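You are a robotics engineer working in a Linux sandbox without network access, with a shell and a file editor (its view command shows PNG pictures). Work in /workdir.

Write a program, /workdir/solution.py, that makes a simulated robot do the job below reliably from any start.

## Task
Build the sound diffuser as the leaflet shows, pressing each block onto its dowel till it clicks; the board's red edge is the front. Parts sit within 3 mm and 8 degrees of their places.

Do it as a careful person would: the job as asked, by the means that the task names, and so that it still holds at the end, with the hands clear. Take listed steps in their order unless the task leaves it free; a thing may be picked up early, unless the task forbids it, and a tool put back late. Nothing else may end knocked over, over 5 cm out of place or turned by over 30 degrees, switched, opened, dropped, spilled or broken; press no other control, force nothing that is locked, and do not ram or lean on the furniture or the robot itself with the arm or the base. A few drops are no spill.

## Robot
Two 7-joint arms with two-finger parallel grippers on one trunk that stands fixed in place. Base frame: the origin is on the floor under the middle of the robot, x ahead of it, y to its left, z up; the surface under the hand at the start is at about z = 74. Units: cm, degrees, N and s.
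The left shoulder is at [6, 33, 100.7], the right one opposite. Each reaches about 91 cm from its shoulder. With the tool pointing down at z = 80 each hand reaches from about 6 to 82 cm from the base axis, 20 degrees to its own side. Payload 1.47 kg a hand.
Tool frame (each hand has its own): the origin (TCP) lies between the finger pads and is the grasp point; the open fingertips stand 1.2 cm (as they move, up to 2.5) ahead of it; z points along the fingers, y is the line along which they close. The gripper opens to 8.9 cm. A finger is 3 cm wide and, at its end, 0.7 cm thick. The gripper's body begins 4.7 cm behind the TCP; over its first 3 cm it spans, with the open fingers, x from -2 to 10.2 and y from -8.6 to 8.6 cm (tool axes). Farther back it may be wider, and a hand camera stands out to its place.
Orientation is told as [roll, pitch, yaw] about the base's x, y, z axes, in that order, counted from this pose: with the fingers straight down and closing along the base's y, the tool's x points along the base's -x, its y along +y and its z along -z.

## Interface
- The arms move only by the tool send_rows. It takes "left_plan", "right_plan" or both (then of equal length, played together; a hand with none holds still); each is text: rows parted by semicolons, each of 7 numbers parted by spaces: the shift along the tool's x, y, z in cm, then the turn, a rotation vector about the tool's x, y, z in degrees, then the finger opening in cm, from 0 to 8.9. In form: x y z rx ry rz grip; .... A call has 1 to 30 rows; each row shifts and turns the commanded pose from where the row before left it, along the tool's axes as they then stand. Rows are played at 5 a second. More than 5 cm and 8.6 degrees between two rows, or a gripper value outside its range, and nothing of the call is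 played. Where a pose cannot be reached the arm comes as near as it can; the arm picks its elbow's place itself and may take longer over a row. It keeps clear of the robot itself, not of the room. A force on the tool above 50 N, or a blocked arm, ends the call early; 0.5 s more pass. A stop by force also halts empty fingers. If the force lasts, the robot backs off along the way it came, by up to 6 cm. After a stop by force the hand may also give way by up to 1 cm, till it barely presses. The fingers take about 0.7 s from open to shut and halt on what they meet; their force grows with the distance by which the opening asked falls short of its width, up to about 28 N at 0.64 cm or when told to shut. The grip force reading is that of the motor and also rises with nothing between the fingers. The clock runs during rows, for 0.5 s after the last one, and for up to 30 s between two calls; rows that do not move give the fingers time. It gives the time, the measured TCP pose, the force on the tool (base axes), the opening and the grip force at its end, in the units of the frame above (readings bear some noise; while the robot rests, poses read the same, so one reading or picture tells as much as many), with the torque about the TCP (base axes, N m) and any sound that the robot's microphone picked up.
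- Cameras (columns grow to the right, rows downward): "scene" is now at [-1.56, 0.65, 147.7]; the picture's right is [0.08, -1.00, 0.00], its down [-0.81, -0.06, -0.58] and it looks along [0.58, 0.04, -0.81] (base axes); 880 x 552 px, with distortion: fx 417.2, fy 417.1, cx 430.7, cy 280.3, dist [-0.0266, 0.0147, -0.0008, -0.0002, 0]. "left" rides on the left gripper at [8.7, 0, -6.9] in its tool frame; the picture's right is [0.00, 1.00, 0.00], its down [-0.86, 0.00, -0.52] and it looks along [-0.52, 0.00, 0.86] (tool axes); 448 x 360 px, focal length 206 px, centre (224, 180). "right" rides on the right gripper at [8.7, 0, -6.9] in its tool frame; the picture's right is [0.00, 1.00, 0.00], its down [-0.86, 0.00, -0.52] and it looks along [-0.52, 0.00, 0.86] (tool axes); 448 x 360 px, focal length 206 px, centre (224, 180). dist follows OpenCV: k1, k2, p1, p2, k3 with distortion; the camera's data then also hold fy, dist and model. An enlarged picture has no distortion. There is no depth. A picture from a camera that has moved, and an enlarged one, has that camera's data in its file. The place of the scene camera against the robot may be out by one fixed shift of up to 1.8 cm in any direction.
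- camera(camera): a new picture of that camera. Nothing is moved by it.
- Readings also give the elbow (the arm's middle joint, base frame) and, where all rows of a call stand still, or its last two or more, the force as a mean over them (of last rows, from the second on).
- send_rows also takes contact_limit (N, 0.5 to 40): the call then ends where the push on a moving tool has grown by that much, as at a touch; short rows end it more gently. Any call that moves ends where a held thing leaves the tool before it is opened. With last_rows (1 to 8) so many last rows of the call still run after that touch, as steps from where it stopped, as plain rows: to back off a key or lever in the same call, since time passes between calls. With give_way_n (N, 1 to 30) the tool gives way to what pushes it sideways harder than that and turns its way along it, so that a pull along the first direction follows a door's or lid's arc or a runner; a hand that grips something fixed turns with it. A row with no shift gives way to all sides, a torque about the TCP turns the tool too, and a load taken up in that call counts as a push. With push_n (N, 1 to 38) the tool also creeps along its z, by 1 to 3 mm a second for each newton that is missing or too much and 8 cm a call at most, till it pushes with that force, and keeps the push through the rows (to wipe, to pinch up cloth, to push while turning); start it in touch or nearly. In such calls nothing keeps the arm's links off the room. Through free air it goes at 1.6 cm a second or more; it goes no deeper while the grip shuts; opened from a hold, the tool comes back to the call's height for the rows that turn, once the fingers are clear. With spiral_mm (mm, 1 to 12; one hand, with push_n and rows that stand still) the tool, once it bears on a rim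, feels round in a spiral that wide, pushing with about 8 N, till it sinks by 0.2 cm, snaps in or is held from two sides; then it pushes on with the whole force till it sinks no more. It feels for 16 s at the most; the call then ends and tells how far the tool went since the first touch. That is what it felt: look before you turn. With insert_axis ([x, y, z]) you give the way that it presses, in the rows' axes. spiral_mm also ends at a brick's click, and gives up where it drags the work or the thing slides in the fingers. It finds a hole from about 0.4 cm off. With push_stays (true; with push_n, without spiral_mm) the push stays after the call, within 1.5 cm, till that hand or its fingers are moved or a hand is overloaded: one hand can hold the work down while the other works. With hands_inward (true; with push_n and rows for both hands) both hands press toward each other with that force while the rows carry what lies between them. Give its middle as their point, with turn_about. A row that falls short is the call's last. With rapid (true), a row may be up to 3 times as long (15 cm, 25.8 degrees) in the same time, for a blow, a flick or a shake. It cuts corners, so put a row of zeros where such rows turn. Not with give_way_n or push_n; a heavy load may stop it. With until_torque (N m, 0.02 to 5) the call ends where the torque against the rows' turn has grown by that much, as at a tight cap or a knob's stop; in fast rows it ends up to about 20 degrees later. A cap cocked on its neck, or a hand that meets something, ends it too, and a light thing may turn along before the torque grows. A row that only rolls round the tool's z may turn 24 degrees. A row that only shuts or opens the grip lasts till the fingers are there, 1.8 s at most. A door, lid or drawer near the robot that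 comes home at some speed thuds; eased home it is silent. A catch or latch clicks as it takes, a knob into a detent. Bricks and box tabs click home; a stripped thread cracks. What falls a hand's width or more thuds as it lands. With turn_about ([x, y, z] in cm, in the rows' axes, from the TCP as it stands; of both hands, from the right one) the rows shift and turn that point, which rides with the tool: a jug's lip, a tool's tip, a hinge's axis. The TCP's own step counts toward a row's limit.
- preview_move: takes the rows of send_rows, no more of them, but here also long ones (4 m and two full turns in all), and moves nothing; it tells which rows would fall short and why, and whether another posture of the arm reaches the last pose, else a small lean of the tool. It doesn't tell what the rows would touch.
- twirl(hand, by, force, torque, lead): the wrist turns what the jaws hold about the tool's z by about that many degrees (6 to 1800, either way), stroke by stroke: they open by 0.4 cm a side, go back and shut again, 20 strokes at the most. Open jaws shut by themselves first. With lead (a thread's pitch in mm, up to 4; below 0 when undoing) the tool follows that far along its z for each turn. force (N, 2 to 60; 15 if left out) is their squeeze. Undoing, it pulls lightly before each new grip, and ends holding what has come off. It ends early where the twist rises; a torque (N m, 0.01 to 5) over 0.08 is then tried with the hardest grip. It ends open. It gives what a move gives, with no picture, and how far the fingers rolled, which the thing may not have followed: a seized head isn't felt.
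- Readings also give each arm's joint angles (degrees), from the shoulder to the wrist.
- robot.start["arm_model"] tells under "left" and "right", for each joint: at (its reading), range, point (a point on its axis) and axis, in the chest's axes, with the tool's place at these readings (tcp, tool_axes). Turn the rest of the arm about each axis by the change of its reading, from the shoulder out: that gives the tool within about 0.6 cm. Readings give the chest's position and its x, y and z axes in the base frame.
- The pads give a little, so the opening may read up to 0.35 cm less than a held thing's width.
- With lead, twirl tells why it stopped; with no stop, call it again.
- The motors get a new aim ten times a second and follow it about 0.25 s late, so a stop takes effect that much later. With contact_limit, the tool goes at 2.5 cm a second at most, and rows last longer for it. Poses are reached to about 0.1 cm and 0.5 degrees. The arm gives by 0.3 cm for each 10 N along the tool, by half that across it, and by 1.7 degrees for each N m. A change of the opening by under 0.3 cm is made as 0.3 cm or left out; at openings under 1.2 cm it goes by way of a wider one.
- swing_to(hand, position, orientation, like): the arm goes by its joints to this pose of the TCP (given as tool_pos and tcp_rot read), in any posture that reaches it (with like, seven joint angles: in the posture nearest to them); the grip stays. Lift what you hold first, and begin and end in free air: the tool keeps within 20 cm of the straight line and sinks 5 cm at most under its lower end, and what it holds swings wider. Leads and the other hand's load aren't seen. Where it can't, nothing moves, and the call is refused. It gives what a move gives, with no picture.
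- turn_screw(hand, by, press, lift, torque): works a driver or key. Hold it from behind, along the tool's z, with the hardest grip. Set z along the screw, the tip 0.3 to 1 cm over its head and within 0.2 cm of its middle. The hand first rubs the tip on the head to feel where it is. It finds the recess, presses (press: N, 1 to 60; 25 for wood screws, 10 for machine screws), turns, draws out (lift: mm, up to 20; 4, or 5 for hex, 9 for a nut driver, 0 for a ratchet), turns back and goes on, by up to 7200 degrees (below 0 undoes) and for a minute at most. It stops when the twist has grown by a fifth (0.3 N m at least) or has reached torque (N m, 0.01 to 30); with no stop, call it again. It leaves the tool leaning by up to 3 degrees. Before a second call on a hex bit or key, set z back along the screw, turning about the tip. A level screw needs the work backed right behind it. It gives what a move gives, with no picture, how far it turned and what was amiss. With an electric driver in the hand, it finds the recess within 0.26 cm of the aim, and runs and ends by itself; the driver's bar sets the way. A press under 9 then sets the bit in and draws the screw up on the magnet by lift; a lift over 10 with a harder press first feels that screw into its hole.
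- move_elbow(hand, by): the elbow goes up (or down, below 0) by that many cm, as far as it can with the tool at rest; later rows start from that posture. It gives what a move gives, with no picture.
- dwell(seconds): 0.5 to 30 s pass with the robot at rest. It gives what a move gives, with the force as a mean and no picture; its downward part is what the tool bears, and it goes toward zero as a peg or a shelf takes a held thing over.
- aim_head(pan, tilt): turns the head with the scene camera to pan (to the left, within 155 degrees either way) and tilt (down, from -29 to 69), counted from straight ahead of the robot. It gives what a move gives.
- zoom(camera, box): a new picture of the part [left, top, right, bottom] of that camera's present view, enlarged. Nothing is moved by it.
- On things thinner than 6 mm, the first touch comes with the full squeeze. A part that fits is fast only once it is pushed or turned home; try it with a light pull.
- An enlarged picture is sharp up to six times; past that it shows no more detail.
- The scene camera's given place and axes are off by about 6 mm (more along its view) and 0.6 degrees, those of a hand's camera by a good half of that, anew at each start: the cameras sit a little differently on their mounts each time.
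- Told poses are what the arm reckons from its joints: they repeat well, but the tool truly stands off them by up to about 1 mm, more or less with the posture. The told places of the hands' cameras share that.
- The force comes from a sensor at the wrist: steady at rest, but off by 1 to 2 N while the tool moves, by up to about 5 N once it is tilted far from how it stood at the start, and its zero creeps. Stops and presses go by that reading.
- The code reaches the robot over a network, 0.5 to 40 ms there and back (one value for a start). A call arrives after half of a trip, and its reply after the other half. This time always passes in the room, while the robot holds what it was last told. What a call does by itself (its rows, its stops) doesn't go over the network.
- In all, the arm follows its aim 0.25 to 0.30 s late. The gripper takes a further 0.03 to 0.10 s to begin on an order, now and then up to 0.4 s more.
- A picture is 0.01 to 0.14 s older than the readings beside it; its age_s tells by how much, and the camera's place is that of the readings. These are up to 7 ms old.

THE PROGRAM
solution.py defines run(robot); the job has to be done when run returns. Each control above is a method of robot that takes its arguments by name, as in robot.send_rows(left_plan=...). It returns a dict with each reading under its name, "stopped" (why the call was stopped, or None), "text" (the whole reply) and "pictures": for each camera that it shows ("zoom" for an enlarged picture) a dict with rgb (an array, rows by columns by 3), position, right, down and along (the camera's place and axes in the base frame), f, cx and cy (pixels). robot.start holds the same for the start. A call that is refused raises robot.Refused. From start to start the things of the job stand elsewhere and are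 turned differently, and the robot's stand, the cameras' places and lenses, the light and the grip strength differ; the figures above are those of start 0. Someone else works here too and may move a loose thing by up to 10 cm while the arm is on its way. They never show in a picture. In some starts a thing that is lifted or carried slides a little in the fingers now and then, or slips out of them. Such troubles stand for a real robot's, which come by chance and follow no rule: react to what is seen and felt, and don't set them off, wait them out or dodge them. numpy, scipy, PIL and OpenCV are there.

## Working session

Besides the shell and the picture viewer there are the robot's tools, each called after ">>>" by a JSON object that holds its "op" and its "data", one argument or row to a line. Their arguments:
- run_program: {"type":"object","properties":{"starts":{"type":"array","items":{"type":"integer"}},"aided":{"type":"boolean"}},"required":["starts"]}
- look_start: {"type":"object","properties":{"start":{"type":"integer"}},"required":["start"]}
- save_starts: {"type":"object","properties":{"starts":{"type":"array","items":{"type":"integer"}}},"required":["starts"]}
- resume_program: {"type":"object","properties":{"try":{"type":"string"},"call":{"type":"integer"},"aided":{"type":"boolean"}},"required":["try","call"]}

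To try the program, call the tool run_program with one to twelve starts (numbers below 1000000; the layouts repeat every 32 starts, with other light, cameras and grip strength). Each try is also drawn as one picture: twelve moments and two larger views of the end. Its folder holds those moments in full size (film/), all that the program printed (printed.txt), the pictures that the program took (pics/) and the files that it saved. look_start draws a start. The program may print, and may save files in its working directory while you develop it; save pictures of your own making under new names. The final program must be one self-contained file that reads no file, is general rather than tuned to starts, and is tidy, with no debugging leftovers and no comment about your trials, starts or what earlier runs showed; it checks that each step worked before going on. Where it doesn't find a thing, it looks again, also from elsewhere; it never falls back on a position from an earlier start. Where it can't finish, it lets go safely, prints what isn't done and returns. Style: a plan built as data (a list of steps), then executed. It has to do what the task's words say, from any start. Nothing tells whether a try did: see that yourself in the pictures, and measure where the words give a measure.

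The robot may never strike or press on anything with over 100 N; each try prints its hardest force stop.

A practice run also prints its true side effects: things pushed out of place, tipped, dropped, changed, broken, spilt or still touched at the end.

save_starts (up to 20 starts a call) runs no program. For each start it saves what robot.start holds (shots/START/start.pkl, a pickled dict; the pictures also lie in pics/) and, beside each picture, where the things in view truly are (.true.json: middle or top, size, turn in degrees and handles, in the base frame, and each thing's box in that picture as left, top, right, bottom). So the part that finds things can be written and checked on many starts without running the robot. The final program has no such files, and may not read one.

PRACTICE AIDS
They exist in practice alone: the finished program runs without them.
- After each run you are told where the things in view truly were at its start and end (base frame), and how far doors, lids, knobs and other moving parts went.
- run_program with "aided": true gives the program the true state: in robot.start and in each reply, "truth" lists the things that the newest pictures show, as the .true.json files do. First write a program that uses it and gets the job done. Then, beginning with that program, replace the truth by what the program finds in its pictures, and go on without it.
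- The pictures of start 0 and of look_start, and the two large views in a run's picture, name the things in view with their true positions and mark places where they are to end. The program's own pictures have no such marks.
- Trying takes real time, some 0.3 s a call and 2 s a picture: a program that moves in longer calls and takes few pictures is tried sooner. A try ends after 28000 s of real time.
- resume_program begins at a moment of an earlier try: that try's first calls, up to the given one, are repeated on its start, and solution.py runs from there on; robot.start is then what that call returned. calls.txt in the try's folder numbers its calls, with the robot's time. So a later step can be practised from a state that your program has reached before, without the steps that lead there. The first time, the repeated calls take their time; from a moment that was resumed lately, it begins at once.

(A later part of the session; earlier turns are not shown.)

```bash
cd /workdir; cat dev/head.py dev/geo.py dev/vis.py dev/kit.py
```

```text
"""Builds the sound diffuser: reads the leaflet, stands the blocks up and presses each onto its dowel.

Lengths are in cm and angles in degrees. Poses are 4x4 matrices in the base frame.
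"""
import copy
import dataclasses
import functools
import itertools
from dataclasses import dataclass

import cv2
import numpy as np
from scipy.spatial.transform import Rotation

TABLE = 74.0
PIXEL_MIDDLE = 0.5

# The kit. A block's z runs from its hole to its top; the board's red edge lies on its -y side.
BLOCK_LENGTH = {"cream": 2.5, "orange": 5.0, "teal": 7.5, "blue": 10.0}
BLOCK_WIDTH = 4.0
COLUMNS, ROWS, PITCH = 5, 4, 4.1
BOARD_HALF = (11.85, 9.8)
PLATE_TOP, RIM_TOP, RIM_WIDTH, DOWEL_TOP = 1.8, 2.4, 1.5, 3.0


class Trouble(Exception):
    """A step did not go as planned; the scene has to be looked at afresh."""


# ---------------------------------------------------------------- geometry

UP = np.array([0.0, 0.0, 1.0])
TOOL_DOWN = np.diag([-1.0, 1.0, -1.0])
CORNERS = np.array(list(itertools.product((-1.0, 1.0), repeat=3)))


def unit(v):
    return v / np.maximum(np.linalg.norm(v, axis=-1, keepdims=True), 1e-9)


def turn(*rotvec):
    return Rotation.from_rotvec(np.array(rotvec, float), degrees=True).as_matrix()


def frame(position=(0, 0, 0), rotation=None):
    pose = np.eye(4)
    pose[:3, 3] = position
    if rotation is not None:
        pose[:3, :3] = rotation
    return pose


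def inverse(pose):
    return frame(-pose[:3, :3].T @ pose[:3, 3], pose[:3, :3].T)


def apply(pose, points):
    return np.asarray(points, float) @ pose[:3, :3].T + pose[:3, 3]


def spread_out(poses, points):
    """The same points under each of many poses."""
    return points @ poses[:, :3, :3].transpose(0, 2, 1) + poses[:, None, :3, 3]


def shifted(pose, by):
    return frame(pose[:3, 3] + by, pose[:3, :3])


def nudged(pose, step):
    """The pose shifted by step[:3] and turned about its own origin by step[3:], in outer axes."""
    return frame(pose[:3, 3] + step[:3], turn(*step[3:]) @ pose[:3, :3])


def apart(a, b):
    """Distance and angle between two poses."""
    angle = Rotation.from_matrix(a[:3, :3].T @ b[:3, :3]).magnitude()
    return np.linalg.norm(a[:3, 3] - b[:3, 3]), np.degrees(angle)


def heading(v):
    return np.degrees(np.arctan2(v[1], v[0]))


@dataclass
class Box:
    pose: np.ndarray
    half: np.ndarray
    bevel: float = 0.1

    @staticmethod
    def between(low, high, bevel=0.1):
        low, high = np.array(low, float), np.array(high, float)
        return Box(frame((low + high) / 2), (high - low) / 2, bevel)

    def moved(self, pose):
        return Box(pose @ self.pose, self.half, self.bevel)

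    def corners(self):
        return apply(self.pose, CORNERS * self.half)

    def distance(self, points):
        over = np.abs((points - self.pose[:3, 3]) @ self.pose[:3, :3]) - self.half
        return np.linalg.norm(np.maximum(over, 0), axis=-1) + np.minimum(over.max(-1), 0)


def hits(poses, half, eye, rays):
    """How many of its lengths each ray goes before it meets a box, for one pose of the box or for many."""
    origin = (eye - poses[..., None, :3, 3]) @ poses[..., :3, :3]
    ways = rays @ poses[..., :3, :3]
    ways = np.where(np.abs(ways) < 1e-9, 1e-9, ways)
    a, b = (-half - origin) / ways, (half - origin) / ways
    enter, leave = np.minimum(a, b).max(-1), np.maximum(a, b).min(-1)
    return np.where((enter < leave) & (leave > 0), enter, np.inf)


def first_hits(boxes, eye, rays):
    return np.min([np.full(len(rays), np.inf)] + [hits(box.pose, box.half, eye, rays) for box in boxes], 0)


def moved(boxes, pose):
    return [box.moved(pose) for box in boxes]


def skin(boxes, spacing):
    """Points spread over the faces of boxes."""
    points = []
    for box in boxes:
        steps = [np.linspace(-1, 1, int(np.ceil(2 * half / spacing)) + 1) for half in box.half]
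        grid = np.array(list(itertools.product(*steps)))
        points.append(apply(box.pose, grid[np.abs(grid).max(1) == 1] * box.half))
    return np.vstack(points)


def surroundings(boxes, margin):
    return np.vstack([Box(box.pose, box.half + margin).corners() for box in boxes])


# ---------------------------------------------------------------- pictures and edge fitting

class View:
    """A picture with its camera; pose maps (right, down, along) to the base frame."""

    def __init__(self, picture, fix=None, blockers=()):
        self.rgb = picture["rgb"]
        self.height, self.width = self.rgb.shape[:2]
        axes = np.stack([picture[k] for k in ("right", "down", "along")], 1)
        self.told = frame(picture["position"], Rotation.from_matrix(axes).as_matrix())
        self.pose = self.told if fix is None else self.told @ fix
        self.focal = np.array([picture["f"], picture.get("fy", picture["f"])])
        self.centre = np.array([picture["cx"], picture["cy"]]) - PIXEL_MIDDLE
        self.dist = picture.get("dist")
        self.blockers = list(blockers)

    @property
    def eye(self):
        return self.pose[:3, 3]

    def tones(self):
        """Brightness and two colour channels, scaled so that edges in shade count too."""
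        level = np.log(cv2.GaussianBlur(self.rgb.astype(np.float32), (0, 0), 0.7) + 14)
        r, g, b = np.moveaxis(level, 2, 0)
        return np.dstack([(r + g + b) / 3, r - b, 1.2 * (g - (r + b) / 2)])

    def pixels(self, local):
        xy = local[..., :2] / np.maximum(local[..., 2:], 1e-3)
        if self.dist is not None:
            k1, k2, p1, p2, k3 = self.dist
            x, y = np.moveaxis(np.clip(xy, -2, 2), -1, 0)
            r = x * x + y * y
            gain = 1 + r * (k1 + r * (k2 + r * k3))
            xy = np.stack([x * gain + 2 * p1 * x * y + p2 * (r + 2 * x * x),
                           y * gain + 2 * p2 * x * y + p1 * (r + 2 * y * y)], -1)
        return xy * self.focal + self.centre

    def project(self, points):
        return self.pixels((np.asarray(points, float) - self.eye) @ self.pose[:3, :3])

    def inside(self, uv, border=2):
        return ((uv >= border) & (uv <= (self.width - 1 - border, self.height - 1 - border))).all(-1)

    def sees(self, points, others=()):
        free = first_hits(self.blockers + list(others), self.eye, points - self.eye) >= 1
        return self.inside(self.project(points)) & free

    def rays(self, uv):
        """The directions in which pixels look (lens distortion left aside)."""
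        xy = (np.asarray(uv, float) - self.centre) / self.focal
        return np.concatenate([xy, np.ones_like(xy[..., :1])], -1) @ self.pose[:3, :3].T


def sample(image, uv):
    """Values of an image at an array of pixel places."""
    uv = np.asarray(uv, np.float32)
    grid = uv.reshape(uv.shape[0], -1, 2)
    values = cv2.remap(image, grid, None, cv2.INTER_LINEAR, borderMode=cv2.BORDER_REPLICATE)
    return values.reshape(uv.shape[:-1] + image.shape[2:])


@functools.lru_cache(maxsize=None)
def edge_marks(half, spacing):
    """Points along the twelve edges of a box, their directions and the two faces' normals."""
    marks, axes = [], np.eye(3)
    for k in range(3):
        i, j = (k + 1) % 3, (k + 2) % 3
        count = max(1, round(2 * (half[k] - 0.2) / spacing))
        for si, sj in itertools.product((-1, 1), repeat=2):
            for t in ((np.arange(count) + 0.5) / count * 2 - 1) * (half[k] - 0.2):
                a, b = si * axes[i], sj * axes[j]
                marks.append([t * axes[k] + a * half[i] + b * half[j], axes[k], a, b])
    return np.array(marks).transpose(1, 0, 2)


def visible_edges(view, boxes, others, spacing):
    """Points on those edges of the boxes that the view shows, with their directions."""
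    points, ways = [], []
    for box in boxes:
        place, way, a, b = edge_marks(tuple(box.half), spacing) @ box.pose[:3, :3].T
        place = place + box.pose[:3, 3]
        ray = unit(view.eye - place)
        face_a, face_b = (ray * a).sum(1), (ray * b).sum(1)
        rim = unit(np.cross(way, ray))
        rim *= np.sign((rim * (a + b)).sum(1, keepdims=True))
        bulge = np.where((face_a * face_b > 0)[:, None], unit(a + b), rim)
        place = place + box.bevel * (bulge - a - b)
        keep = (np.maximum(face_a, face_b) > 0.1) & (place[:, 2] > TABLE + 0.3)
        points.append(place[keep])
        ways.append(way[keep])
    points, ways = np.vstack(points), np.vstack(ways)
    lifted = points + 0.3 * unit(view.eye - points)
    keep = view.sees(lifted, list(boxes) + list(others))
    return points[keep], ways[keep]


def find_edges(view, points, ways, reach, spacing):
    """For each point, how many pixels along its normal the picture's edge lies, and how strong it is."""
    uv = view.project(points)
    along = view.project(points + ways * spacing / 2) - uv
    normal = unit(along)[:, ::-1] * (1, -1)
    depth = (points - view.eye) @ view.pose[:3, 2]
    span = np.clip(reach * view.focal[0] / depth, 1.6, 40)
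    steps = np.arange(-np.ceil(span.max()) - 2, np.ceil(span.max()) + 2.1, 0.5)
    places = (uv[:, None, None] + normal[:, None, None] * steps[None, :, None, None]
              + along[:, None, None] * np.linspace(-0.8, 0.8, 5)[None, None, :, None])
    profile = sample(view.tones, places).mean(2)
    slope = np.linalg.norm(profile[:, 4:] - profile[:, :-4], axis=2)
    steps = steps[2:-2]
    peak = np.zeros_like(slope, bool)
    peak[:, 1:-1] = (slope[:, 1:-1] >= slope[:, :-2]) & (slope[:, 1:-1] > slope[:, 2:])
    nearness = 1 - 0.6 * (steps / span[:, None]) ** 2
    score = np.sqrt(slope) * nearness * peak * (np.abs(steps) <= span[:, None])
    rows, best = np.arange(len(uv)), score.argmax(1).clip(1, len(steps) - 2)
    left, mid, right = (slope[rows, best + k] for k in (-1, 0, 1))
    offset = steps[best] + np.clip(0.25 * (right - left) / np.maximum(2 * mid - left - right, 1e-6), -0.3, 0.3)
    return uv, normal, offset, mid * (score[rows, best] > 0), view.focal[0] / depth


def fit_edges(sightings, model, spread, reaches, spacing=0.6):
    """Fits parameters so that the edges of boxes fall on the edges in pictures.

    A sighting is (view, boxes in their body's frame, other boxes that may hide them).
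    model(x) gives a (camera pose, body pose) pair for each; spread is how far each parameter may stray.
    Gives the parameters, the share of edge points that were found in place, and their number.
    """
    spread = np.asarray(spread, float)
    x, free = np.zeros(len(spread)), np.flatnonzero(spread)
    share, count = 0.0, 0
    for reach in reaches:
        found = []
        for index, ((view, boxes, others), (camera, body)) in enumerate(zip(sightings, model(x))):
            view.tones
            view = copy.copy(view)
            view.pose = camera
            points, ways = visible_edges(view, moved(boxes, body), others, spacing)
            if len(points):
                uv, normal, offset, strength, scale = find_edges(view, points, ways, reach, spacing)
                goal = (uv * normal).sum(1) + offset
                found.append((index, view, apply(inverse(body), points), normal, goal, strength, scale))
        if not found:
            return x, 0.0, 0

        def misses(values):
            pairs = model(values)
            return np.concatenate([
                (view.pixels(apply(inverse(pairs[i][0]) @ pairs[i][1], local)) * normal).sum(1) - goal
                for i, view, local, normal, goal, _, _ in found])

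        strength, scale = (np.concatenate([f[k] for f in found]) for k in (5, 6))
        trust = np.clip((strength - 0.04) / 0.12, 0, 1)
        miss = misses(x)
        slopes = np.stack([(misses(x + 0.01 * np.eye(len(x))[k]) - miss) / 0.01 for k in free], 1)
        step = np.zeros(len(free))
        for width in (1.0, 0.5, 0.3, 0.3):
            soft = np.maximum(width * reach * scale, 0.5)
            weight = trust / (1 + ((miss + slopes @ step) / soft) ** 2) ** 2 / (2 + (0.15 * scale) ** 2)
            normal_matrix = slopes.T @ (weight[:, None] * slopes) + np.diag(spread[free] ** -2)
            step = -np.linalg.solve(normal_matrix, slopes.T @ (weight * miss) + x[free] / spread[free] ** 2)
        x[free] += step
        in_place = (np.abs(miss + slopes @ step) < np.maximum(1.0, 0.08 * scale)) & (strength > 0.07)
        share, count = in_place.mean(), int(in_place.sum())
    return x, share, count


def fit_body(views, boxes, pose, spread, reaches, others=(), spacing=0.6):
    """The pose of one body as the views show it, the share of its edges found, and their number."""
    def model(x):
        return [(view.pose, nudged(pose, x)) for view in views]

    x, share, count = fit_edges([(view, boxes, others) for view in views], model, spread, reaches, spacing)
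    return nudged(pose, x), share, count


# ---------------------------------------------------------------- the kit's parts

def block_shape(colour):
    return [Box(frame(), np.array([BLOCK_WIDTH, BLOCK_WIDTH, BLOCK_LENGTH[colour]]) / 2)]


def resting_pose(colour, xy, yaw, lying):
    """A block on the table; a lying one has its top end toward yaw."""
    if lying:
        return frame((*xy, TABLE + BLOCK_WIDTH / 2), turn(0, 0, yaw) @ turn(0, 90, 0))
    return frame((*xy, TABLE + BLOCK_LENGTH[colour] / 2), turn(0, 0, yaw))


@dataclass(eq=False)
class Block:
    colour: str
    pose: np.ndarray
    certainty: float = 0.0
    failures: int = 0
    examined: bool = False

    @property
    def length(self):
        return BLOCK_LENGTH[self.colour]

    @property
    def centre(self):
        return self.pose[:3, 3]

    @property
    def up(self):
        """That axis of the block which points most nearly upward."""
        axis = self.pose[:3, np.abs(self.pose[2, :3]).argmax()]
        return axis * np.sign(axis[2])

    @property
    def perched(self):
        """Whether it rests or leans on something other than the table."""
        return self.up[2] < 0.99 or self.boxes()[0].corners()[:, 2].min() > TABLE + 0.8

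    @property
    def upright(self):
        return self.pose[2, 2] > 0.97

    def boxes(self):
        return moved(block_shape(self.colour), self.pose)

    def weigh(self, evidence):
        """Adds evidence that the hole is where the pose says; turns the pose round if it is not."""
        self.certainty += evidence
        if self.certainty < 0:
            self.pose = self.pose @ frame(rotation=turn(180, 0, 0))
            self.certainty = -self.certainty


def rim_bars():
    a, b = BOARD_HALF
    c, d = a - RIM_WIDTH, b - RIM_WIDTH
    spans = [(-a, -b, a, -d), (-a, d, a, b), (-a, -d, -c, d), (c, -d, a, d)]
    return [Box.between((x0, y0, PLATE_TOP), (x1, y1, RIM_TOP)) for x0, y0, x1, y1 in spans]


RIM = rim_bars()
PLATE = Box.between((-BOARD_HALF[0], -BOARD_HALF[1], 0), (*BOARD_HALF, PLATE_TOP))
CELLS = list(itertools.product(range(COLUMNS), range(ROWS)))


def cell_xy(cell):
    """Columns count from the left and rows from the front."""
    return PITCH * (np.array(cell) - ((COLUMNS - 1) / 2, (ROWS - 1) / 2))


def seat(cell, colour):
    return frame((*cell_xy(cell), PLATE_TOP + BLOCK_LENGTH[colour] / 2))


def seated_boxes(placed):
    return [box for cell, colour in placed.items() for box in moved(block_shape(colour), seat(cell, colour))]


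DOWELS = [Box.between((*(cell_xy(c) - 0.4), PLATE_TOP), (*(cell_xy(c) + 0.4), DOWEL_TOP)) for c in CELLS]
```

```bash
cd /workdir; cat dev/find.py
```

```text
# ---------------------------------------------------------------- finding things

PRINTED = {"cream": (0.09, 0.28), "orange": (0.8, 0.92), "teal": (-1.02, 0.04), "blue": (-0.32, -0.71),
           "wood": (0.34, 0.59)}  # the leaflet's inks, as red over green and green over blue


def log_colour(view):
    """Log brightness, red over green and green over blue."""
    r, g, b = np.moveaxis(np.log(cv2.GaussianBlur(view.rgb.astype(np.float32), (0, 0), 1.0) + 5), 2, 0)
    return np.dstack([(r + g + b) / 3, r - g, g - b])


def table_colour(view):
    """The table's grey in this view, by which its white is balanced."""
    x, y = np.meshgrid(np.arange(34.0, 76.0), np.arange(-48.0, 48.0))
    points = np.stack([x.ravel(), y.ravel(), np.full(x.size, TABLE)], 1)
    colours = sample(log_colour(view), view.project(points[view.sees(points)])[:, None])[:, 0]
    grey = colours[np.abs(colours[:, 1:] - 0.05).max(1) < 0.25]
    return np.median(grey if len(grey) > 20 else colours, 0)


def paint_masks(view, grey):
    light, u, v = np.moveaxis(log_colour(view) - grey, 2, 0)
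    return {
        "teal": (u < -0.4) & (v > 0.4 * u),
        "blue": (v < -0.33) & (u < 0.05) & (v <= 0.4 * u),
        "red": (u > 0.7) & (v < 0.3 * u),
        "orange": (u > 0.6) & (v >= 0.3 * u),
        "wood": (u > 0.19) & (u <= 0.6) & (v > 0.33),
        "cream": (u > -0.04) & (u <= 0.19) & (v > 0.135) & (v < 0.55) & (light > -0.7),
        "paper": (np.abs(u) < 0.16) & (np.abs(v) < 0.2) & (light > 0.7),
        "table": (np.abs(u) < 0.11) & (np.abs(v) < 0.13) & (light > -0.7) & (light < 0.5),
    }


def outline(view, boxes):
    points = np.vstack([view.project(box.corners()) for box in boxes])
    return cv2.convexHull(np.clip(points, -3000, 3000).astype(np.float32))[:, 0]


def fill(image, polygon, value):
    cv2.fillConvexPoly(image, np.round(polygon * 8).astype(np.int32), value, shift=3)


def silhouettes(view, boxes, grow=0.0):
    mask = np.zeros((view.height, view.width), np.uint8)
    for box in boxes:
        fill(mask, outline(view, [Box(box.pose, box.half + grow)]), 1)
    return mask > 0


def on_plane(view, uv, z):
    """Where the rays through pixels meet a level plane."""
    ray = view.rays(uv)
    return view.eye + ray * (z - view.eye[2]) / np.minimum(ray[..., 2:], -1e-3)


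def patches(mask, least):
    """The connected patches of a mask as pixel lists, the largest first."""
    count, labels, stats, _ = cv2.connectedComponentsWithStats(mask.astype(np.uint8))
    order = sorted(range(1, count), key=lambda k: -stats[k, cv2.CC_STAT_AREA])
    return [np.argwhere(labels == k)[:, ::-1] for k in order if stats[k, cv2.CC_STAT_AREA] >= least]


def opened(mask, size):
    return cv2.morphologyEx(mask.astype(np.uint8), cv2.MORPH_OPEN, np.ones((size, size), np.uint8)) > 0


def closed(mask, size):
    return cv2.morphologyEx(mask.astype(np.uint8), cv2.MORPH_CLOSE, np.ones((size, size), np.uint8)) > 0


def fit_board(views, pose, placed, spread, reaches, others=()):
    return fit_body(views, RIM + seated_boxes(placed), pose, spread, reaches,
                    [PLATE.moved(pose)] + list(others))


def board_template(eye, pose, placed, cell):
    """The board's paints as they fall on the table's plane, seen from the eye."""
    names = ["wood", "red"] + list(BLOCK_LENGTH)
    parts = [(PLATE, "wood"), (RIM[0], "red")] + list(zip(seated_boxes(placed), placed.values()))
    parts[2:] = sorted(parts[2:], key=lambda part: -np.linalg.norm((apply(pose, part[0].pose[:3, 3]) - eye)[:2]))
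    half = int(30 / cell)
    labels = np.full((2 * half + 1, 2 * half + 1), 255, np.uint8)
    for box, name in parts:
        corners = box.moved(pose).corners()
        flat = eye[:2] + (corners[:, :2] - eye[:2]) * (eye[2] - TABLE) / (eye[2] - corners[:, 2:])
        hull = cv2.convexHull(((flat - pose[:2, 3]) / cell + half).astype(np.float32))[:, 0]
        fill(labels, hull, names.index(name))
    return {name: (labels == k).astype(np.float32) for k, name in enumerate(names) if (labels == k).any()}


def spot_board(view, masks, placed, near=(60.0, 0.0), radius=40.0, cell=0.5):
    """The board's rough pose, by matching its paints at every place and turn."""
    span = np.arange(-int((radius + 30) / cell), int((radius + 30) / cell) + 1) * cell
    x, y = np.meshgrid(near[0] + span, near[1] + span)
    uv = view.project(np.dstack([x, y, np.full_like(x, TABLE)]))
    flat = {name: (sample(mask.astype(np.float32), uv) - 0.4) * view.inside(uv).astype(np.float32)
            for name, mask in masks.items()}
    best, found = -np.inf, None
    for yaw in range(0, 360, 4):
        template = board_template(view.eye, frame((*near, TABLE), turn(0, 0, yaw)), placed, cell)
        score = sum(cv2.matchTemplate(flat[name], part, cv2.TM_CCORR) * (6 if name == "red" else 1)
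                    for name, part in template.items())
        _, top, _, place = cv2.minMaxLoc(score)
        if top > best:
            xy = np.array(near) + (np.array(place) - (len(score) - 1) / 2) * cell
            best, found = top, frame((*xy, TABLE), turn(0, 0, yaw))
    return found


def block_guesses(view, colour, votes, pixels):
    """The best standing and the best lying poses for one block in a patch of its colour."""
    middle = on_plane(view, pixels.mean(0), TABLE + 2)
    size = view.focal[0] / np.linalg.norm(middle - view.eye)
    shrink = min(1.0, 4.0 / size)
    low = np.maximum(pixels.min(0) - int(9 * size), 0)
    high = pixels.max(0) + int(9 * size)
    area = cv2.resize(votes[low[1]:high[1], low[0]:high[0]], None, fx=shrink, fy=shrink, interpolation=cv2.INTER_AREA)
    guesses = []
    for lying, yaw in [(False, a) for a in range(0, 90, 9)] + [(True, a) for a in range(0, 180, 9)]:
        pose = resting_pose(colour, middle[:2], yaw, lying)
        shape = (outline(view, moved(block_shape(colour), pose)) - view.project(pose[:3, 3])) * shrink
        half = int(np.abs(shape).max()) + 1
        template = np.zeros((2 * half + 1, 2 * half + 1), np.float32)
        fill(template, shape + half, 1.0)
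        _, score, _, place = cv2.minMaxLoc(cv2.filter2D(area, -1, template, borderType=cv2.BORDER_CONSTANT))
        xy = on_plane(view, (np.array(place) + 0.5) / shrink - 0.5 + low, pose[2, 3])[:2]
        guesses.append((score, score / template.sum(), lying, yaw, resting_pose(colour, xy, yaw, lying)))
    chosen = []
    for _, filled, lying, yaw, pose in sorted(guesses, key=lambda g: -g[0]):
        fresh = all(lying != other or abs((yaw - angle + 90) % 180 - 90) > 20 for other, angle, _ in chosen)
        if filled > 0.35 and fresh and len(chosen) < 4:
            chosen.append((lying, yaw, pose))
    return [pose for _, _, pose in chosen]


def spot_blocks(view, masks, known, colours=tuple(BLOCK_LENGTH)):
    """Blocks that rest on the table, each with a rating. known are boxes that are no loose blocks."""
    taken = silhouettes(view, known + view.blockers, 0.15)
    painted = np.any([masks[colour] for colour in BLOCK_LENGTH], 0)
    found = []
    for colour in colours:
        mask = opened(masks[colour] & ~taken, 3)
        left = mask.copy()
        for _ in range(4):
            fresh = 0
            for pixels in patches(left, 30):
                size = view.focal[0] / np.linalg.norm(on_plane(view, pixels.mean(0), TABLE + 2) - view.eye)
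                if not 7 < len(pixels) / size ** 2 < 300:
                    continue
                votes = np.where(taken | painted, 0, -1).astype(np.float32)
                votes[pixels[:, 1], pixels[:, 0]] = 1
                others = known + [box for _, block in found for box in block.boxes()]
                rated = []
                for guess in block_guesses(view, colour, votes, pixels):
                    pose, share, count = fit_body([view], block_shape(colour), guess, (1, 1, 0, 0, 0, 10),
                                                  (0.7, 0.4, 0.25), others)
                    block = Block(colour, pose)
                    inner = silhouettes(view, block.boxes(), -0.15) & ~taken
                    cover = mask[inner].sum() / max((inner & (mask | ~painted)).sum(), 1)
                    clash = any(box.distance(block.centre) < 1.5 for box in others)
                    if count > 15 and share > 0.5 and cover > 0.7 and not clash:
                        rated.append((share + cover + 0.5 * (votes[inner] > 0).sum() / len(pixels), count * share, block))
                if rated:
                    _, rating, block = max(rated, key=lambda r: r[0])
                    found.append((rating, block))
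                    left &= ~silhouettes(view, block.boxes(), 0.25)
                    fresh += 1
                else:
                    left[pixels[:, 1], pixels[:, 0]] = False
            if not fresh:
                break
    return found


def stray_places(view, mask):
    """Roughly where the patches lie that may be part of a block, the largest first."""
    places = []
    for pixels in patches(mask, 30):
        place = on_plane(view, pixels.mean(0), TABLE + 4)
        if 3 < len(pixels) * (np.linalg.norm(place - view.eye) / view.focal[0]) ** 2 < 120:
            places.append(place)
    return places


def stray_middle(sights, place):
    """The middle of the space near the place that the views show filled, or None.

    A sight is a view, its pixels of the block's colour, and those of them that nothing known explains.
    """
    span = np.arange(-9, 9.1, 0.75)
    points = np.array(list(itertools.product(place[0] + span, place[1] + span, TABLE + np.arange(0.5, 18, 0.75))))
    votes = sum(sample(fresh.astype(np.float32), view.project(points).reshape(len(span), -1, 2)).ravel()
                * view.inside(view.project(points)) for view, _, fresh in sights)
    filled = points[votes > max(1.5, votes.max() - 0.5)]
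    return np.median(filled, 0) if len(filled) > 4 else None


def fit_stray(sights, colour, middle, known, heights, chance):
    """A block that may lean or lie on other things, found from its outlines in several views; or None."""
    shape = block_shape(colour)
    half, core = shape[0].half, skin([Box(frame(), shape[0].half - 0.4)], 1.5)
    probes = []
    for view, painted, fresh in sights:
        span = np.linspace(-1, 1, 34) * (np.linalg.norm(half) + 2.5) * view.focal[0] / np.linalg.norm(middle - view.eye)
        uv = np.round(view.project(middle) + np.array(list(itertools.product(span, span)))).astype(int)
        uv = uv[view.inside(uv)]
        worth = np.where(fresh, 1.0, np.where(painted, 0.0, -0.7))[uv[:, 1], uv[:, 0]]
        probes.append((view.eye, view.rays(uv), worth, first_hits(known + view.blockers, view.eye, view.rays(uv))))
    full = max(sum(worth.clip(0).sum() for _, _, worth, _ in probes), 1)

    def rate(poses):
        points = spread_out(poses, core)
        sunk = (points[..., 2] < TABLE + on_grid(heights, points)).mean(1)
        return sum((hits(poses, half, eye, rays) < ends) @ worth for eye, rays, worth, ends in probes) / full - sunk

    def scatter(pose, count, shift, angle):
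        poses = np.tile(pose, (count, 1, 1))
        poses[1:, :3, 3] += chance.normal(0, shift, (count - 1, 3))
        turns = Rotation.from_rotvec(chance.normal(0, angle, (count - 1, 3)), degrees=True)
        poses[1:, :3, :3] = turns.as_matrix() @ pose[:3, :3]
        return poses

    starts, rated = scatter(frame(middle), 1200, 0.8, 120), []
    for pose in starts[np.argsort(-rate(starts))[:8]]:
        for width in 0.85 ** np.arange(14):
            poses = scatter(pose, 40, 0.6 * width, 14 * width)
            pose = poses[rate(poses).argmax()]
        pose, share, count = fit_body([view for view, _, _ in sights], shape, pose, (0.5, 0.5, 0.5, 6, 6, 6),
                                      (0.6, 0.4, 0.25, 0.15), known)
        rated.append((share, rate(pose[None])[0], count, pose))
    share, cover, count, pose = max(rated, key=lambda fit: fit[0] + fit[1])
    log(f"  stray {colour} share {share:.2f} cover {cover:.2f} n {count} at {pose[:3, 3]} axis {pose[:3, 2]}")  #D
    return Block(colour, pose, failures=1) if share > 0.55 and cover > 0.55 and count > 30 else None


def hole_contrast(view, block, end, others):
    """How much the middle of an end face stands out from the rest, or None where it is badly seen."""
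    face = apply(block.pose, (0, 0, end * (block.length / 2 + 0.05)))
    ray = view.eye - face
    facing = unit(ray) @ block.pose[:3, 2] * end
    if facing < 0.2 or facing * view.focal[0] / np.linalg.norm(ray) < 4:
        return None
    x, y = (grid.ravel() for grid in np.meshgrid(np.linspace(-1.45, 1.45, 30), np.linspace(-1.45, 1.45, 30)))
    points = apply(block.pose, np.stack([x, y, np.full_like(x, end * block.length / 2)], 1))
    seen = view.sees(points, others)
    middle, round_it = seen & (np.hypot(x, y) < 0.62), seen & (np.hypot(x, y) > 0.9)
    if middle.sum() < 0.9 * (np.hypot(x, y) < 0.62).sum() or round_it.sum() < 300:
        return None
    level = sample(view.rgb.astype(np.float32).sum(2), view.project(points).reshape(30, 30, 2))
    level = cv2.GaussianBlur(np.log(level + 10), (0, 0), 1.0).ravel()
    terms = np.stack([x ** i * y ** j for i in range(3) for j in range(3 - i)], 1)
    rest = level - terms @ np.linalg.lstsq(terms[round_it], level[round_it], rcond=None)[0]
    return rest[middle].std() / (rest[round_it].std() + 0.004)


def judge_hole(view, block, others, weight):
    """Adds what the view tells of which end of the block has the hole."""
    for end in (1, -1):
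        contrast = hole_contrast(view, block, end, others)
        if contrast is not None:
            log(f"   hole {block.colour} end {end} contrast {contrast:.1f} w {weight}")  #D
            block.weigh(-end * weight * (2 if contrast > 2.8 else -1 if contrast < 1.7 else 0))
            return


def paint_cover(view, masks, block, others):
    """The share of the block that the view can show, and the share of that which has the block's paint."""
    box = block.boxes()[0]
    points = skin([Box(box.pose, box.half - 0.4)], 1.0)
    seen = view.sees(points, others)
    if not seen.any():
        return 0.0, 0.0
    column, row = np.round(view.project(points[seen])).astype(int).T
    return seen.mean(), masks[block.colour][row, column].mean()


def find_leaflet(view, masks):
    """The leaflet's four corners in the view, clockwise from its top left, or None."""
    best, found = 0.0, None
    for pixels in patches(opened(closed(masks["paper"], 5), 3), 1500)[:8]:
        hull = cv2.convexHull(pixels.astype(np.float32))
        corners = four_corners(hull)
        inside = np.zeros(masks["paper"].shape, np.uint8)
        fill(inside, corners, 1)
        printed = min(masks[colour][inside > 0].mean() for colour in ("teal", "blue"))
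        if printed > best and cv2.contourArea(hull) > 0.85 * inside.sum():
            best, found = printed, corners
    return found if best > 0.004 else None


def four_corners(hull):
    corners = cv2.approxPolyN(hull.astype(np.float32), 4, ensure_convex=True).reshape(4, 2)
    offset = corners - corners.mean(0)
    return corners[np.argsort(np.arctan2(offset[:, 1], offset[:, 0]))].astype(np.float32)


def straightened(image, corners, width, height):
    goal = np.float32([(0, 0), (width, 0), (width, height), (0, height)])
    return cv2.warpPerspective(image, cv2.getPerspectiveTransform(corners, goal), (width, height))


def read_pattern(view, grey, corners):
    """The colour of each cell in the leaflet's view from above, or None if it is not read surely."""
    page = straightened(log_colour(view) - grey.astype(np.float32), corners, 800, 600)
    page -= np.median(page[page[..., 0] > np.percentile(page[..., 0], 60)], 0)
    ink = opened(closed(page[..., 0] < -0.35, 3), 7)
    ink[:300], ink[:, :400] = False, False
    for pixels in patches(ink, 8000):
        hull = cv2.convexHull(pixels.astype(np.float32))
        plan = straightened(page, four_corners(hull), int(20 * BOARD_HALF[0]), int(20 * BOARD_HALF[1]))
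        if np.median(plan[-12:-4, 20:-20, 1]) < 0.6:
            continue
        pattern = {}
        for cell in CELLS:
            x, y = (10 * (np.array(BOARD_HALF) + cell_xy(cell) * (1, -1))).astype(int)
            _, u, v = np.median(plan[y - 12:y + 12, x - 12:x + 12], (0, 1))
            name = min(PRINTED, key=lambda k: np.hypot(u - PRINTED[k][0], v - PRINTED[k][1]))
            if name != "wood":
                pattern[cell] = name
        return pattern
    return None
```

```bash
cd /workdir; cat dev/arm.py dev/room.py
```

```text
# ---------------------------------------------------------------- the arms

JOINT_GIVE = 1e-5 * np.array([0.85, 0.85, 1.2, 1.1, 1.8, 2.0, 1.5])  # rad for each N cm
TOOL_GIVE, TOOL_TWIST = np.array([0.016, 0.016, 0.03]), 0.0165  # cm for each N, degrees for each N cm
JOINT_LOW = np.array([-150, -100, -120, 38, -165, -80, -168])
JOINT_HIGH = np.array([150, 105, 120, 172, 165, 135, 168])
BELOW = unit(np.array([(0, 0, -1)] + [(np.cos(a), np.sin(a), z) for a in np.arange(6) * np.pi / 3 for z in (0, -1)]))


def fingertip(gap):
    """How far the fingertips stand ahead of the TCP."""
    return np.sqrt(5.9 ** 2 - (gap / 2 - 0.7) ** 2) - 3.36


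def jaw_boxes(gap):
    """The four boxes of the fingers and the four of their links, in the tool's frame."""
    tip, side = fingertip(gap), gap / 2
    parts = [Box.between((-1.5, side, tip - 0.9), (1.5, side + 0.7, tip)),
             Box.between((-1.5, side, tip - 4.5), (1.5, side + 1.5, tip - 0.9)),
             Box(frame((0, side + 3.0, tip - 6.0), turn(-39, 0, 0)), np.array([0.9, 2.6, 0.6])),
             Box.between((-0.9, 3.0, -10.0), (0.9, min(side + 5.2, 8.8), tip - 7.2))]
    return [box.moved(frame(rotation=turn(0, 0, angle))) for box in parts for angle in (0, 180)]


PALM = Box.between((-2.2, -5.1, -7.6), (2.2, 5.1, -4.6))
HOUSING = [PALM, Box.between((-3.8, -5.1, -15.5), (3.8, 5.1, -7.6)),
           Box(frame((9.3, 0, -7.9), turn(0, -31, 0)), np.array([1.4, 1.4, 1.3])),
           Box(frame((6.3, 0, -10.3), turn(0, -34, 0)), np.array([3.0, 1.0, 0.6]))]


@functools.lru_cache(maxsize=None)
def hand_points(gap):
    """Points on the fingers and on the rest of the hand, in the tool's frame."""
    jaws = jaw_boxes(gap)
    return skin(jaws[:4], 1.0), skin(jaws[4:] + HOUSING, 2.0)


class Chain:
    """An arm's kinematics, worked out for many postures at once."""

    def __init__(self, start, side):
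        model = start["arm_model"][side]
        chest = frame(start["chest position"], np.array(start["chest axes"]).T)
        self.at = np.array(model["at"])
        self.points = apply(chest, model["point"])
        self.axes = unit(np.array(model["axis"]) @ chest[:3, :3].T)
        self.crosses = [np.cross(np.eye(3), axis) for axis in self.axes]
        self.tool = chest @ frame(model["tcp"], Rotation.from_matrix(np.array(model["tool_axes"]).T).as_matrix())
        self.shoulder = self.points[0]

    def forward(self, joints):
        """The tool's poses, and a point and the axis of each joint."""
        angles = np.radians(joints - self.at)[:, :, None, None]
        rotation, shift = np.tile(np.eye(3), (len(joints), 1, 1)), np.zeros((len(joints), 3))
        points, axes = [], []
        for k, cross in enumerate(self.crosses):
            points.append(rotation @ self.points[k] + shift)
            axes.append(rotation @ self.axes[k])
            rotation = rotation @ (np.eye(3) + np.sin(angles[:, k]) * cross + (1 - np.cos(angles[:, k])) * (cross @ cross))
            shift = points[-1] - rotation @ self.points[k]
        poses = np.tile(np.eye(4), (len(joints), 1, 1))
        poses[:, :3, :3], poses[:, :3, 3] = rotation, shift
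        return poses @ self.tool, np.stack(points, 1), np.stack(axes, 1)

    def first_guess(self, poses):
        way = poses[:, :3, 3] - 15 * poses[:, :3, 2] - self.shoulder
        joints = np.tile([0.0, 10, 0, 100, 0, 60, 0], (len(poses), 1))
        joints[:, 0] = np.degrees(np.arctan2(way[:, 1], way[:, 0])) * self.axes[0, 2]
        reached, _, axes = self.forward(joints)
        rest = reached[:, :3, :3].transpose(0, 2, 1) @ poses[:, :3, :3]
        roll = np.arctan2(rest[:, 1, 0] - rest[:, 0, 1], rest[:, 0, 0] + rest[:, 1, 1])
        joints[:, 6] = np.degrees(roll) * (axes[:, 6] * reached[:, :3, 2]).sum(1)
        return joints

    def solve(self, poses, near=None):
        """Joint angles for the poses with the elbow up, and whether each pose is reached with joints to spare."""
        joints = self.first_guess(poses) if near is None else np.array(near, float)
        for remaining in range(30 if near is None else 14, 0, -1):
            reached, points, axes = self.forward(joints)
            twist = Rotation.from_matrix(poses[:, :3, :3] @ reached[:, :3, :3].transpose(0, 2, 1)).as_rotvec()
            miss = np.hstack([poses[:, :3, 3] - reached[:, :3, 3], 25 * twist])
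            slopes = np.concatenate([np.cross(axes, reached[:, None, :3, 3] - points), 25 * axes], 2)
            wish = np.zeros_like(joints)
            wish[:, 2] = -0.3 * np.radians(joints[:, 2]) * (remaining > 8)
            rest = miss[..., None] - slopes.transpose(0, 2, 1) @ wish[..., None]
            pull = np.linalg.solve(slopes.transpose(0, 2, 1) @ slopes + 4 * np.eye(6), rest)
            step = np.degrees(wish + (slopes @ pull)[..., 0])
            joints = joints + step * np.minimum(1, 25 / np.abs(step).max(1, keepdims=True).clip(1e-9))
            joints[:, 3] = joints[:, 3].clip(30, 178)
            joints[:, 6] = (joints[:, 6] + 180) % 360 - 180
        within = ((joints > JOINT_LOW) & (joints < JOINT_HIGH)).all(1)
        return joints, within & (np.linalg.norm(miss, axis=1) < 0.1)

    def link_points(self, joints):
        """Points on the underside of the forearm and the wrist."""
        poses, points, _ = self.forward(joints)
        elbow, wrist, tool, ahead = points[:, 3], points[:, 5], poses[:, :3, 3], poses[:, :3, 2]
        middles = [wrist + share * (elbow - wrist) for share in (0, 0.12, 0.25, 0.4, 0.6)]
        middles += [tool - back * ahead for back in (18, 22, 26)]
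        return (np.stack(middles, 1)[:, :, None] + 5.0 * BELOW).reshape(len(joints), -1, 3)

    def give(self, joints, force, point):
        """The shift and turn by which the tool yields to a force at a point."""
        poses, points, axes = (part[0] for part in self.forward(joints[None]))
        tool, rotation = poses[:3, 3], poses[:3, :3]
        torque = np.cross(point - tool, force)
        slopes = np.hstack([np.cross(axes, tool - points), axes])
        twist = slopes.T @ (JOINT_GIVE * (slopes @ np.concatenate([force, torque])))
        return np.concatenate([twist[:3] + rotation @ (TOOL_GIVE * (force @ rotation)),
                               np.degrees(twist[3:]) + TOOL_TWIST * torque])


def strain(joints):
    """How awkward postures are: a stretched elbow, a straight wrist, joints near their ends."""
    return (np.maximum(0, 62 - joints[:, 3]) / 20 + np.maximum(0, 15 - np.abs(joints[:, 5])) / 30
            + np.maximum(0, np.abs(joints[:, 6]) - 145) / 25 + np.maximum(0, joints[:, 3] - 155) / 15)


class Camera:
    """A camera, with the correction to its told pose."""

    def __init__(self, robot, name):
        self.robot, self.name = robot, name
        self.fix, self.grey = np.eye(4), None
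        self.latest = View(robot.start["pictures"][name])

    def blockers(self):
        return []

    def outlook(self):
        """The geometry of the picture that the camera would take now."""
        self.latest.pose = self.latest.told @ self.fix
        return self.latest

    def whole(self):
        self.latest = View(self.robot.camera(camera=self.name)["pictures"][self.name], self.fix, self.blockers())
        return self.latest

    def close_up(self, points):
        """An enlarged picture that just holds the points."""
        view = self.outlook()
        size = np.array([view.width, view.height])
        uv = np.clip(view.project(points), 0, size)
        span = size * np.clip((np.ptp(uv, axis=0) / size).max(), 1 / 6, 0.9)
        corner = np.clip((uv.min(0) + uv.max(0) - span) / 2, 0, size - span)
        reply = self.robot.zoom(camera=self.name, box=[int(v) for v in (*corner, *(corner + span))])
        return View(reply["pictures"]["zoom"], self.fix, self.blockers())


class Arm(Camera):
    """An arm with its gripper and its hand camera."""

    def __init__(self, robot, side):
        super().__init__(robot, side)
        self.chain = Chain(robot.start, side)
        self.clicks = 0
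        self.held = None
        self.note(robot.start)
        self.aim, self.grip = self.pose, min(self.gap, 8.9)
        self.mount = inverse(self.pose) @ self.latest.told

    def note(self, reply):
        rotation = Rotation.from_euler("xyz", reply[self.name + "_tcp_rot"], degrees=True).as_matrix()
        self.pose = frame(reply[self.name + "_tool_pos"], rotation @ TOOL_DOWN)
        self.joints = np.array(reply[self.name + "_joint angles"])
        self.force = np.array(reply[self.name + "_force"])
        self.torque = np.array(reply[self.name + "_ft_torque"])
        self.gap = reply[self.name + "_finger_gap"]
        self.stopped = reply["stopped"]
        self.clicks += any(line.startswith("heard") and ("snap" in line or "click" in line)
                           for line in reply["text"].splitlines())
        note_reply(self, reply)  #D

    def blockers(self):
        return moved([Box(box.pose, box.half + 0.12) for box in jaw_boxes(self.gap + 0.3) + [PALM]], self.pose)

    def outlook(self):
        self.latest.told = self.pose @ self.mount
        return super().outlook()

    def rest(self):
        self.note(self.robot.dwell(seconds=0.5))

    def glide(self, *goals, step=2.5, still=0, **options):
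        """Moves in straight lines through the goals; tells whether it got there without a stop."""
        rows, at = [], self.aim
        for goal in goals:
            distance, angle = apart(at, goal)
            count = int(max(distance / step, angle / 6)) + 1
            twist = Rotation.from_matrix(at[:3, :3].T @ goal[:3, :3]).as_rotvec(degrees=True) / count
            shift = (goal[:3, 3] - at[:3, 3]) @ at[:3, :3] / count
            rows += [(*(shift @ turn(*(twist * k))), *twist) for k in range(count)]
            at = goal
        rows += [(0,) * 6] * still
        for first in range(0, len(rows), 30):
            plan = ";".join(" ".join(f"{v:.4f}" for v in (*row, self.grip)) for row in rows[first:first + 30])
            self.note(self.robot.send_rows(**{self.name + "_plan": plan}, **options))
            if self.stopped:
                self.aim = self.pose
                return False
        self.aim = at
        return True

        self.grip = float(np.clip(opening, 0, 8.9))
        self.glide(still=1)

    def swing(self, goal, joints, halvings=3):
        """Moves by the joints; a swing that is refused is cut in two, and a short one is made by rows."""
        angles = Rotation.from_matrix(goal[:3, :3] @ TOOL_DOWN.T).as_euler("xyz", degrees=True)
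        try:
            self.note(self.robot.swing_to(hand=self.name, position=goal[:3, 3].tolist(),
                                          orientation=angles.tolist(), like=joints.tolist()))
        except self.robot.Refused as refusal:  #D
            log(f"   refused {halvings} {refusal} from {self.joints} to {joints} {self.pose[:3, 3]} {goal[:3, 3]} turn {apart(self.pose, goal)[1]:.0f}")  #D
        #F except self.robot.Refused:
            if halvings:
                middle = (self.joints + joints) / 2
                self.swing(self.chain.forward(middle[None])[0][0], middle, halvings - 1)
                self.swing(goal, joints, halvings - 1)
            else:
                self.glide(goal, contact_limit=10)
        distance, angle = apart(self.pose, goal)
        self.aim = goal
        if self.stopped or distance > 0.6 or angle > 3:
            self.aim = self.pose
            raise Trouble(f"the {self.name} arm did not arrive ({self.stopped})")


# ---------------------------------------------------------------- what stands in the way

GRID, GRID_CORNER, GRID_SHAPE = 0.25, np.array([0.0, -100.0]), (800, 520)
GRID_XY = np.dstack(np.meshgrid(np.arange(GRID_SHAPE[1]), np.arange(GRID_SHAPE[0]))) * GRID + GRID_CORNER
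MARGINS = (0.25, 0.5, 1.0, 1.75)


def on_grid(image, points):
    column = np.clip((points[..., 0] - GRID_CORNER[0]) / GRID + 0.5, 0, GRID_SHAPE[1] - 1).astype(np.intp)
    row = np.clip((points[..., 1] - GRID_CORNER[1]) / GRID + 0.5, 0, GRID_SHAPE[0] - 1).astype(np.intp)
    return image[row, column]


def depth_inside(mask):
    """For each grid cell, its distance from the nearest cell outside the mask."""
    return cv2.distanceTransform(mask.astype(np.uint8), cv2.DIST_L2, 5) * GRID


class Terrain:
    """The height over the table of whatever stands on it; a hand above it may go straight up and down."""

    def __init__(self, ground, boxes):
        heights = np.zeros(GRID_SHAPE, np.float32)
        for corners in sorted((box.corners() for box in boxes), key=lambda c: c[:, 2].max()):
            hull = cv2.convexHull(((corners[:, :2] - GRID_CORNER) / GRID).astype(np.float32))[:, 0]
            fill(heights, hull, float(corners[:, 2].max() - TABLE))
        self.heights = np.maximum(heights, ground)
        self.swollen = {}

    def overlap(self, points, margin):
        """How far each set of points would have to rise to keep the margin."""
        if margin not in self.swollen:
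            size = 2 * round(margin / GRID) + 1
            grown = cv2.dilate(self.heights, cv2.getStructuringElement(cv2.MORPH_ELLIPSE, (size, size)))
            self.swollen[margin] = TABLE + np.where(grown > 0, grown + margin, 0.3)
        return (on_grid(self.swollen[margin], points) - points[..., 2]).max(-1)

    def room(self, points):
        """The widest margin that each set of points keeps, or zero."""
        room, left = np.zeros(len(points)), np.arange(len(points))
        for margin in MARGINS:
            left = left[self.overlap(points[left], margin) <= 0]
            room[left] = margin
        return room


def leaflet_box(view, corners):
    """The leaflet as a thin box: its foot rests on the table and its sides are parallel."""
    top_left, top_right, right, left = on_plane(view, corners, TABLE) - view.eye
    along = unit(right - left)
    rise = np.cross(np.cross(left, top_left), np.cross(right, top_right))
    rise = unit(rise - along * (rise @ along)) * np.sign(rise[2])
    normal = np.cross(along, rise)
    height = max((ray * (left @ normal) / (ray @ normal) - left) @ rise for ray in (top_left, top_right))
    pose = frame(view.eye + (left + right + height * rise) / 2, np.stack([along, rise, normal], 1))
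    return Box(pose, np.array([np.linalg.norm(right - left), height, 0.4]) / 2)


def leaflet_heights(leaflet):
    """A ramp up the leaflet's face, and its full height for a little way behind it."""
    offset = GRID_XY - leaflet.pose[:2, 3]
    normal, top = leaflet.pose[:3, 2], leaflet.corners()[:, 2].max() - TABLE
    ramp = leaflet.pose[2, 3] - TABLE + (0.4 - offset @ normal[:2]) / max(normal[2], 0.02)
    near = (np.abs(offset @ leaflet.pose[:2, 0]) < leaflet.half[0] + 0.5) & (offset @ normal[:2] > -15)
    return (np.clip(ramp, 0, top) * near).astype(np.float32)


def table_top(view, masks, known):
    """Each grid cell's distance inside the table's outline; negative outside."""
    uv = view.project(np.dstack([GRID_XY, np.full(GRID_SHAPE, TABLE)]))
    bare = (masks["table"] | silhouettes(view, known, 0.5)).astype(np.float32)
    bare = (sample(bare, uv) > 0.5) & view.inside(uv) & (GRID_XY[..., 0] > 30)
    top = np.zeros(GRID_SHAPE, np.uint8)
    fill(top, cv2.convexHull(patches(opened(bare, 17), 1)[0].astype(np.float32))[:, 0], 1)
    return depth_inside(top) - depth_inside(1 - top)


def clutter_heights(view, masks, known, top):
    """The most that unknown things on the table can measure in height, given what they hide of it."""
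    strange = opened(closed(~masks["table"] & ~silhouettes(view, known, 0.7), 3), 5)
    angles, ranges = np.radians(np.arange(-80, 80, 0.2)), np.arange(20, 220, 0.5)
    ways = np.stack([np.cos(angles), np.sin(angles), 0 * angles], 1)
    points = np.array([*view.eye[:2], TABLE]) + ways[:, None] * ranges[:, None]
    blocked = sample(strange.astype(np.float32), view.project(points)) > 0.5
    blocked &= np.maximum.accumulate(~blocked & (on_grid(top, points) > 0), 1)
    ends = np.minimum.accumulate(np.where(blocked, 1e3, ranges)[:, ::-1], 1)[:, ::-1]
    heights = np.minimum((view.eye[2] - TABLE) * (1 - ranges / ends), 26).astype(np.float32)
    x, y = np.moveaxis(GRID_XY - view.eye[:2], 2, 0)
    places = np.dstack([(np.hypot(x, y) - ranges[0]) / 0.5, np.degrees(np.arctan2(y, x) - angles[0]) / 0.2])
    return sample(heights, places) * (top > 2)


def wall_heights(top):
    """Nothing is known of the room beside the table, so the hands go only a little way past its ends."""
    y = GRID_XY[..., 1]
    ends = y[(top > 0) & (GRID_XY[..., 0] < 80)]
    return np.where((y > max(ends.max() + 12, 64)) | (y < min(ends.min() - 12, -64)), 150, 0).astype(np.float32)
```

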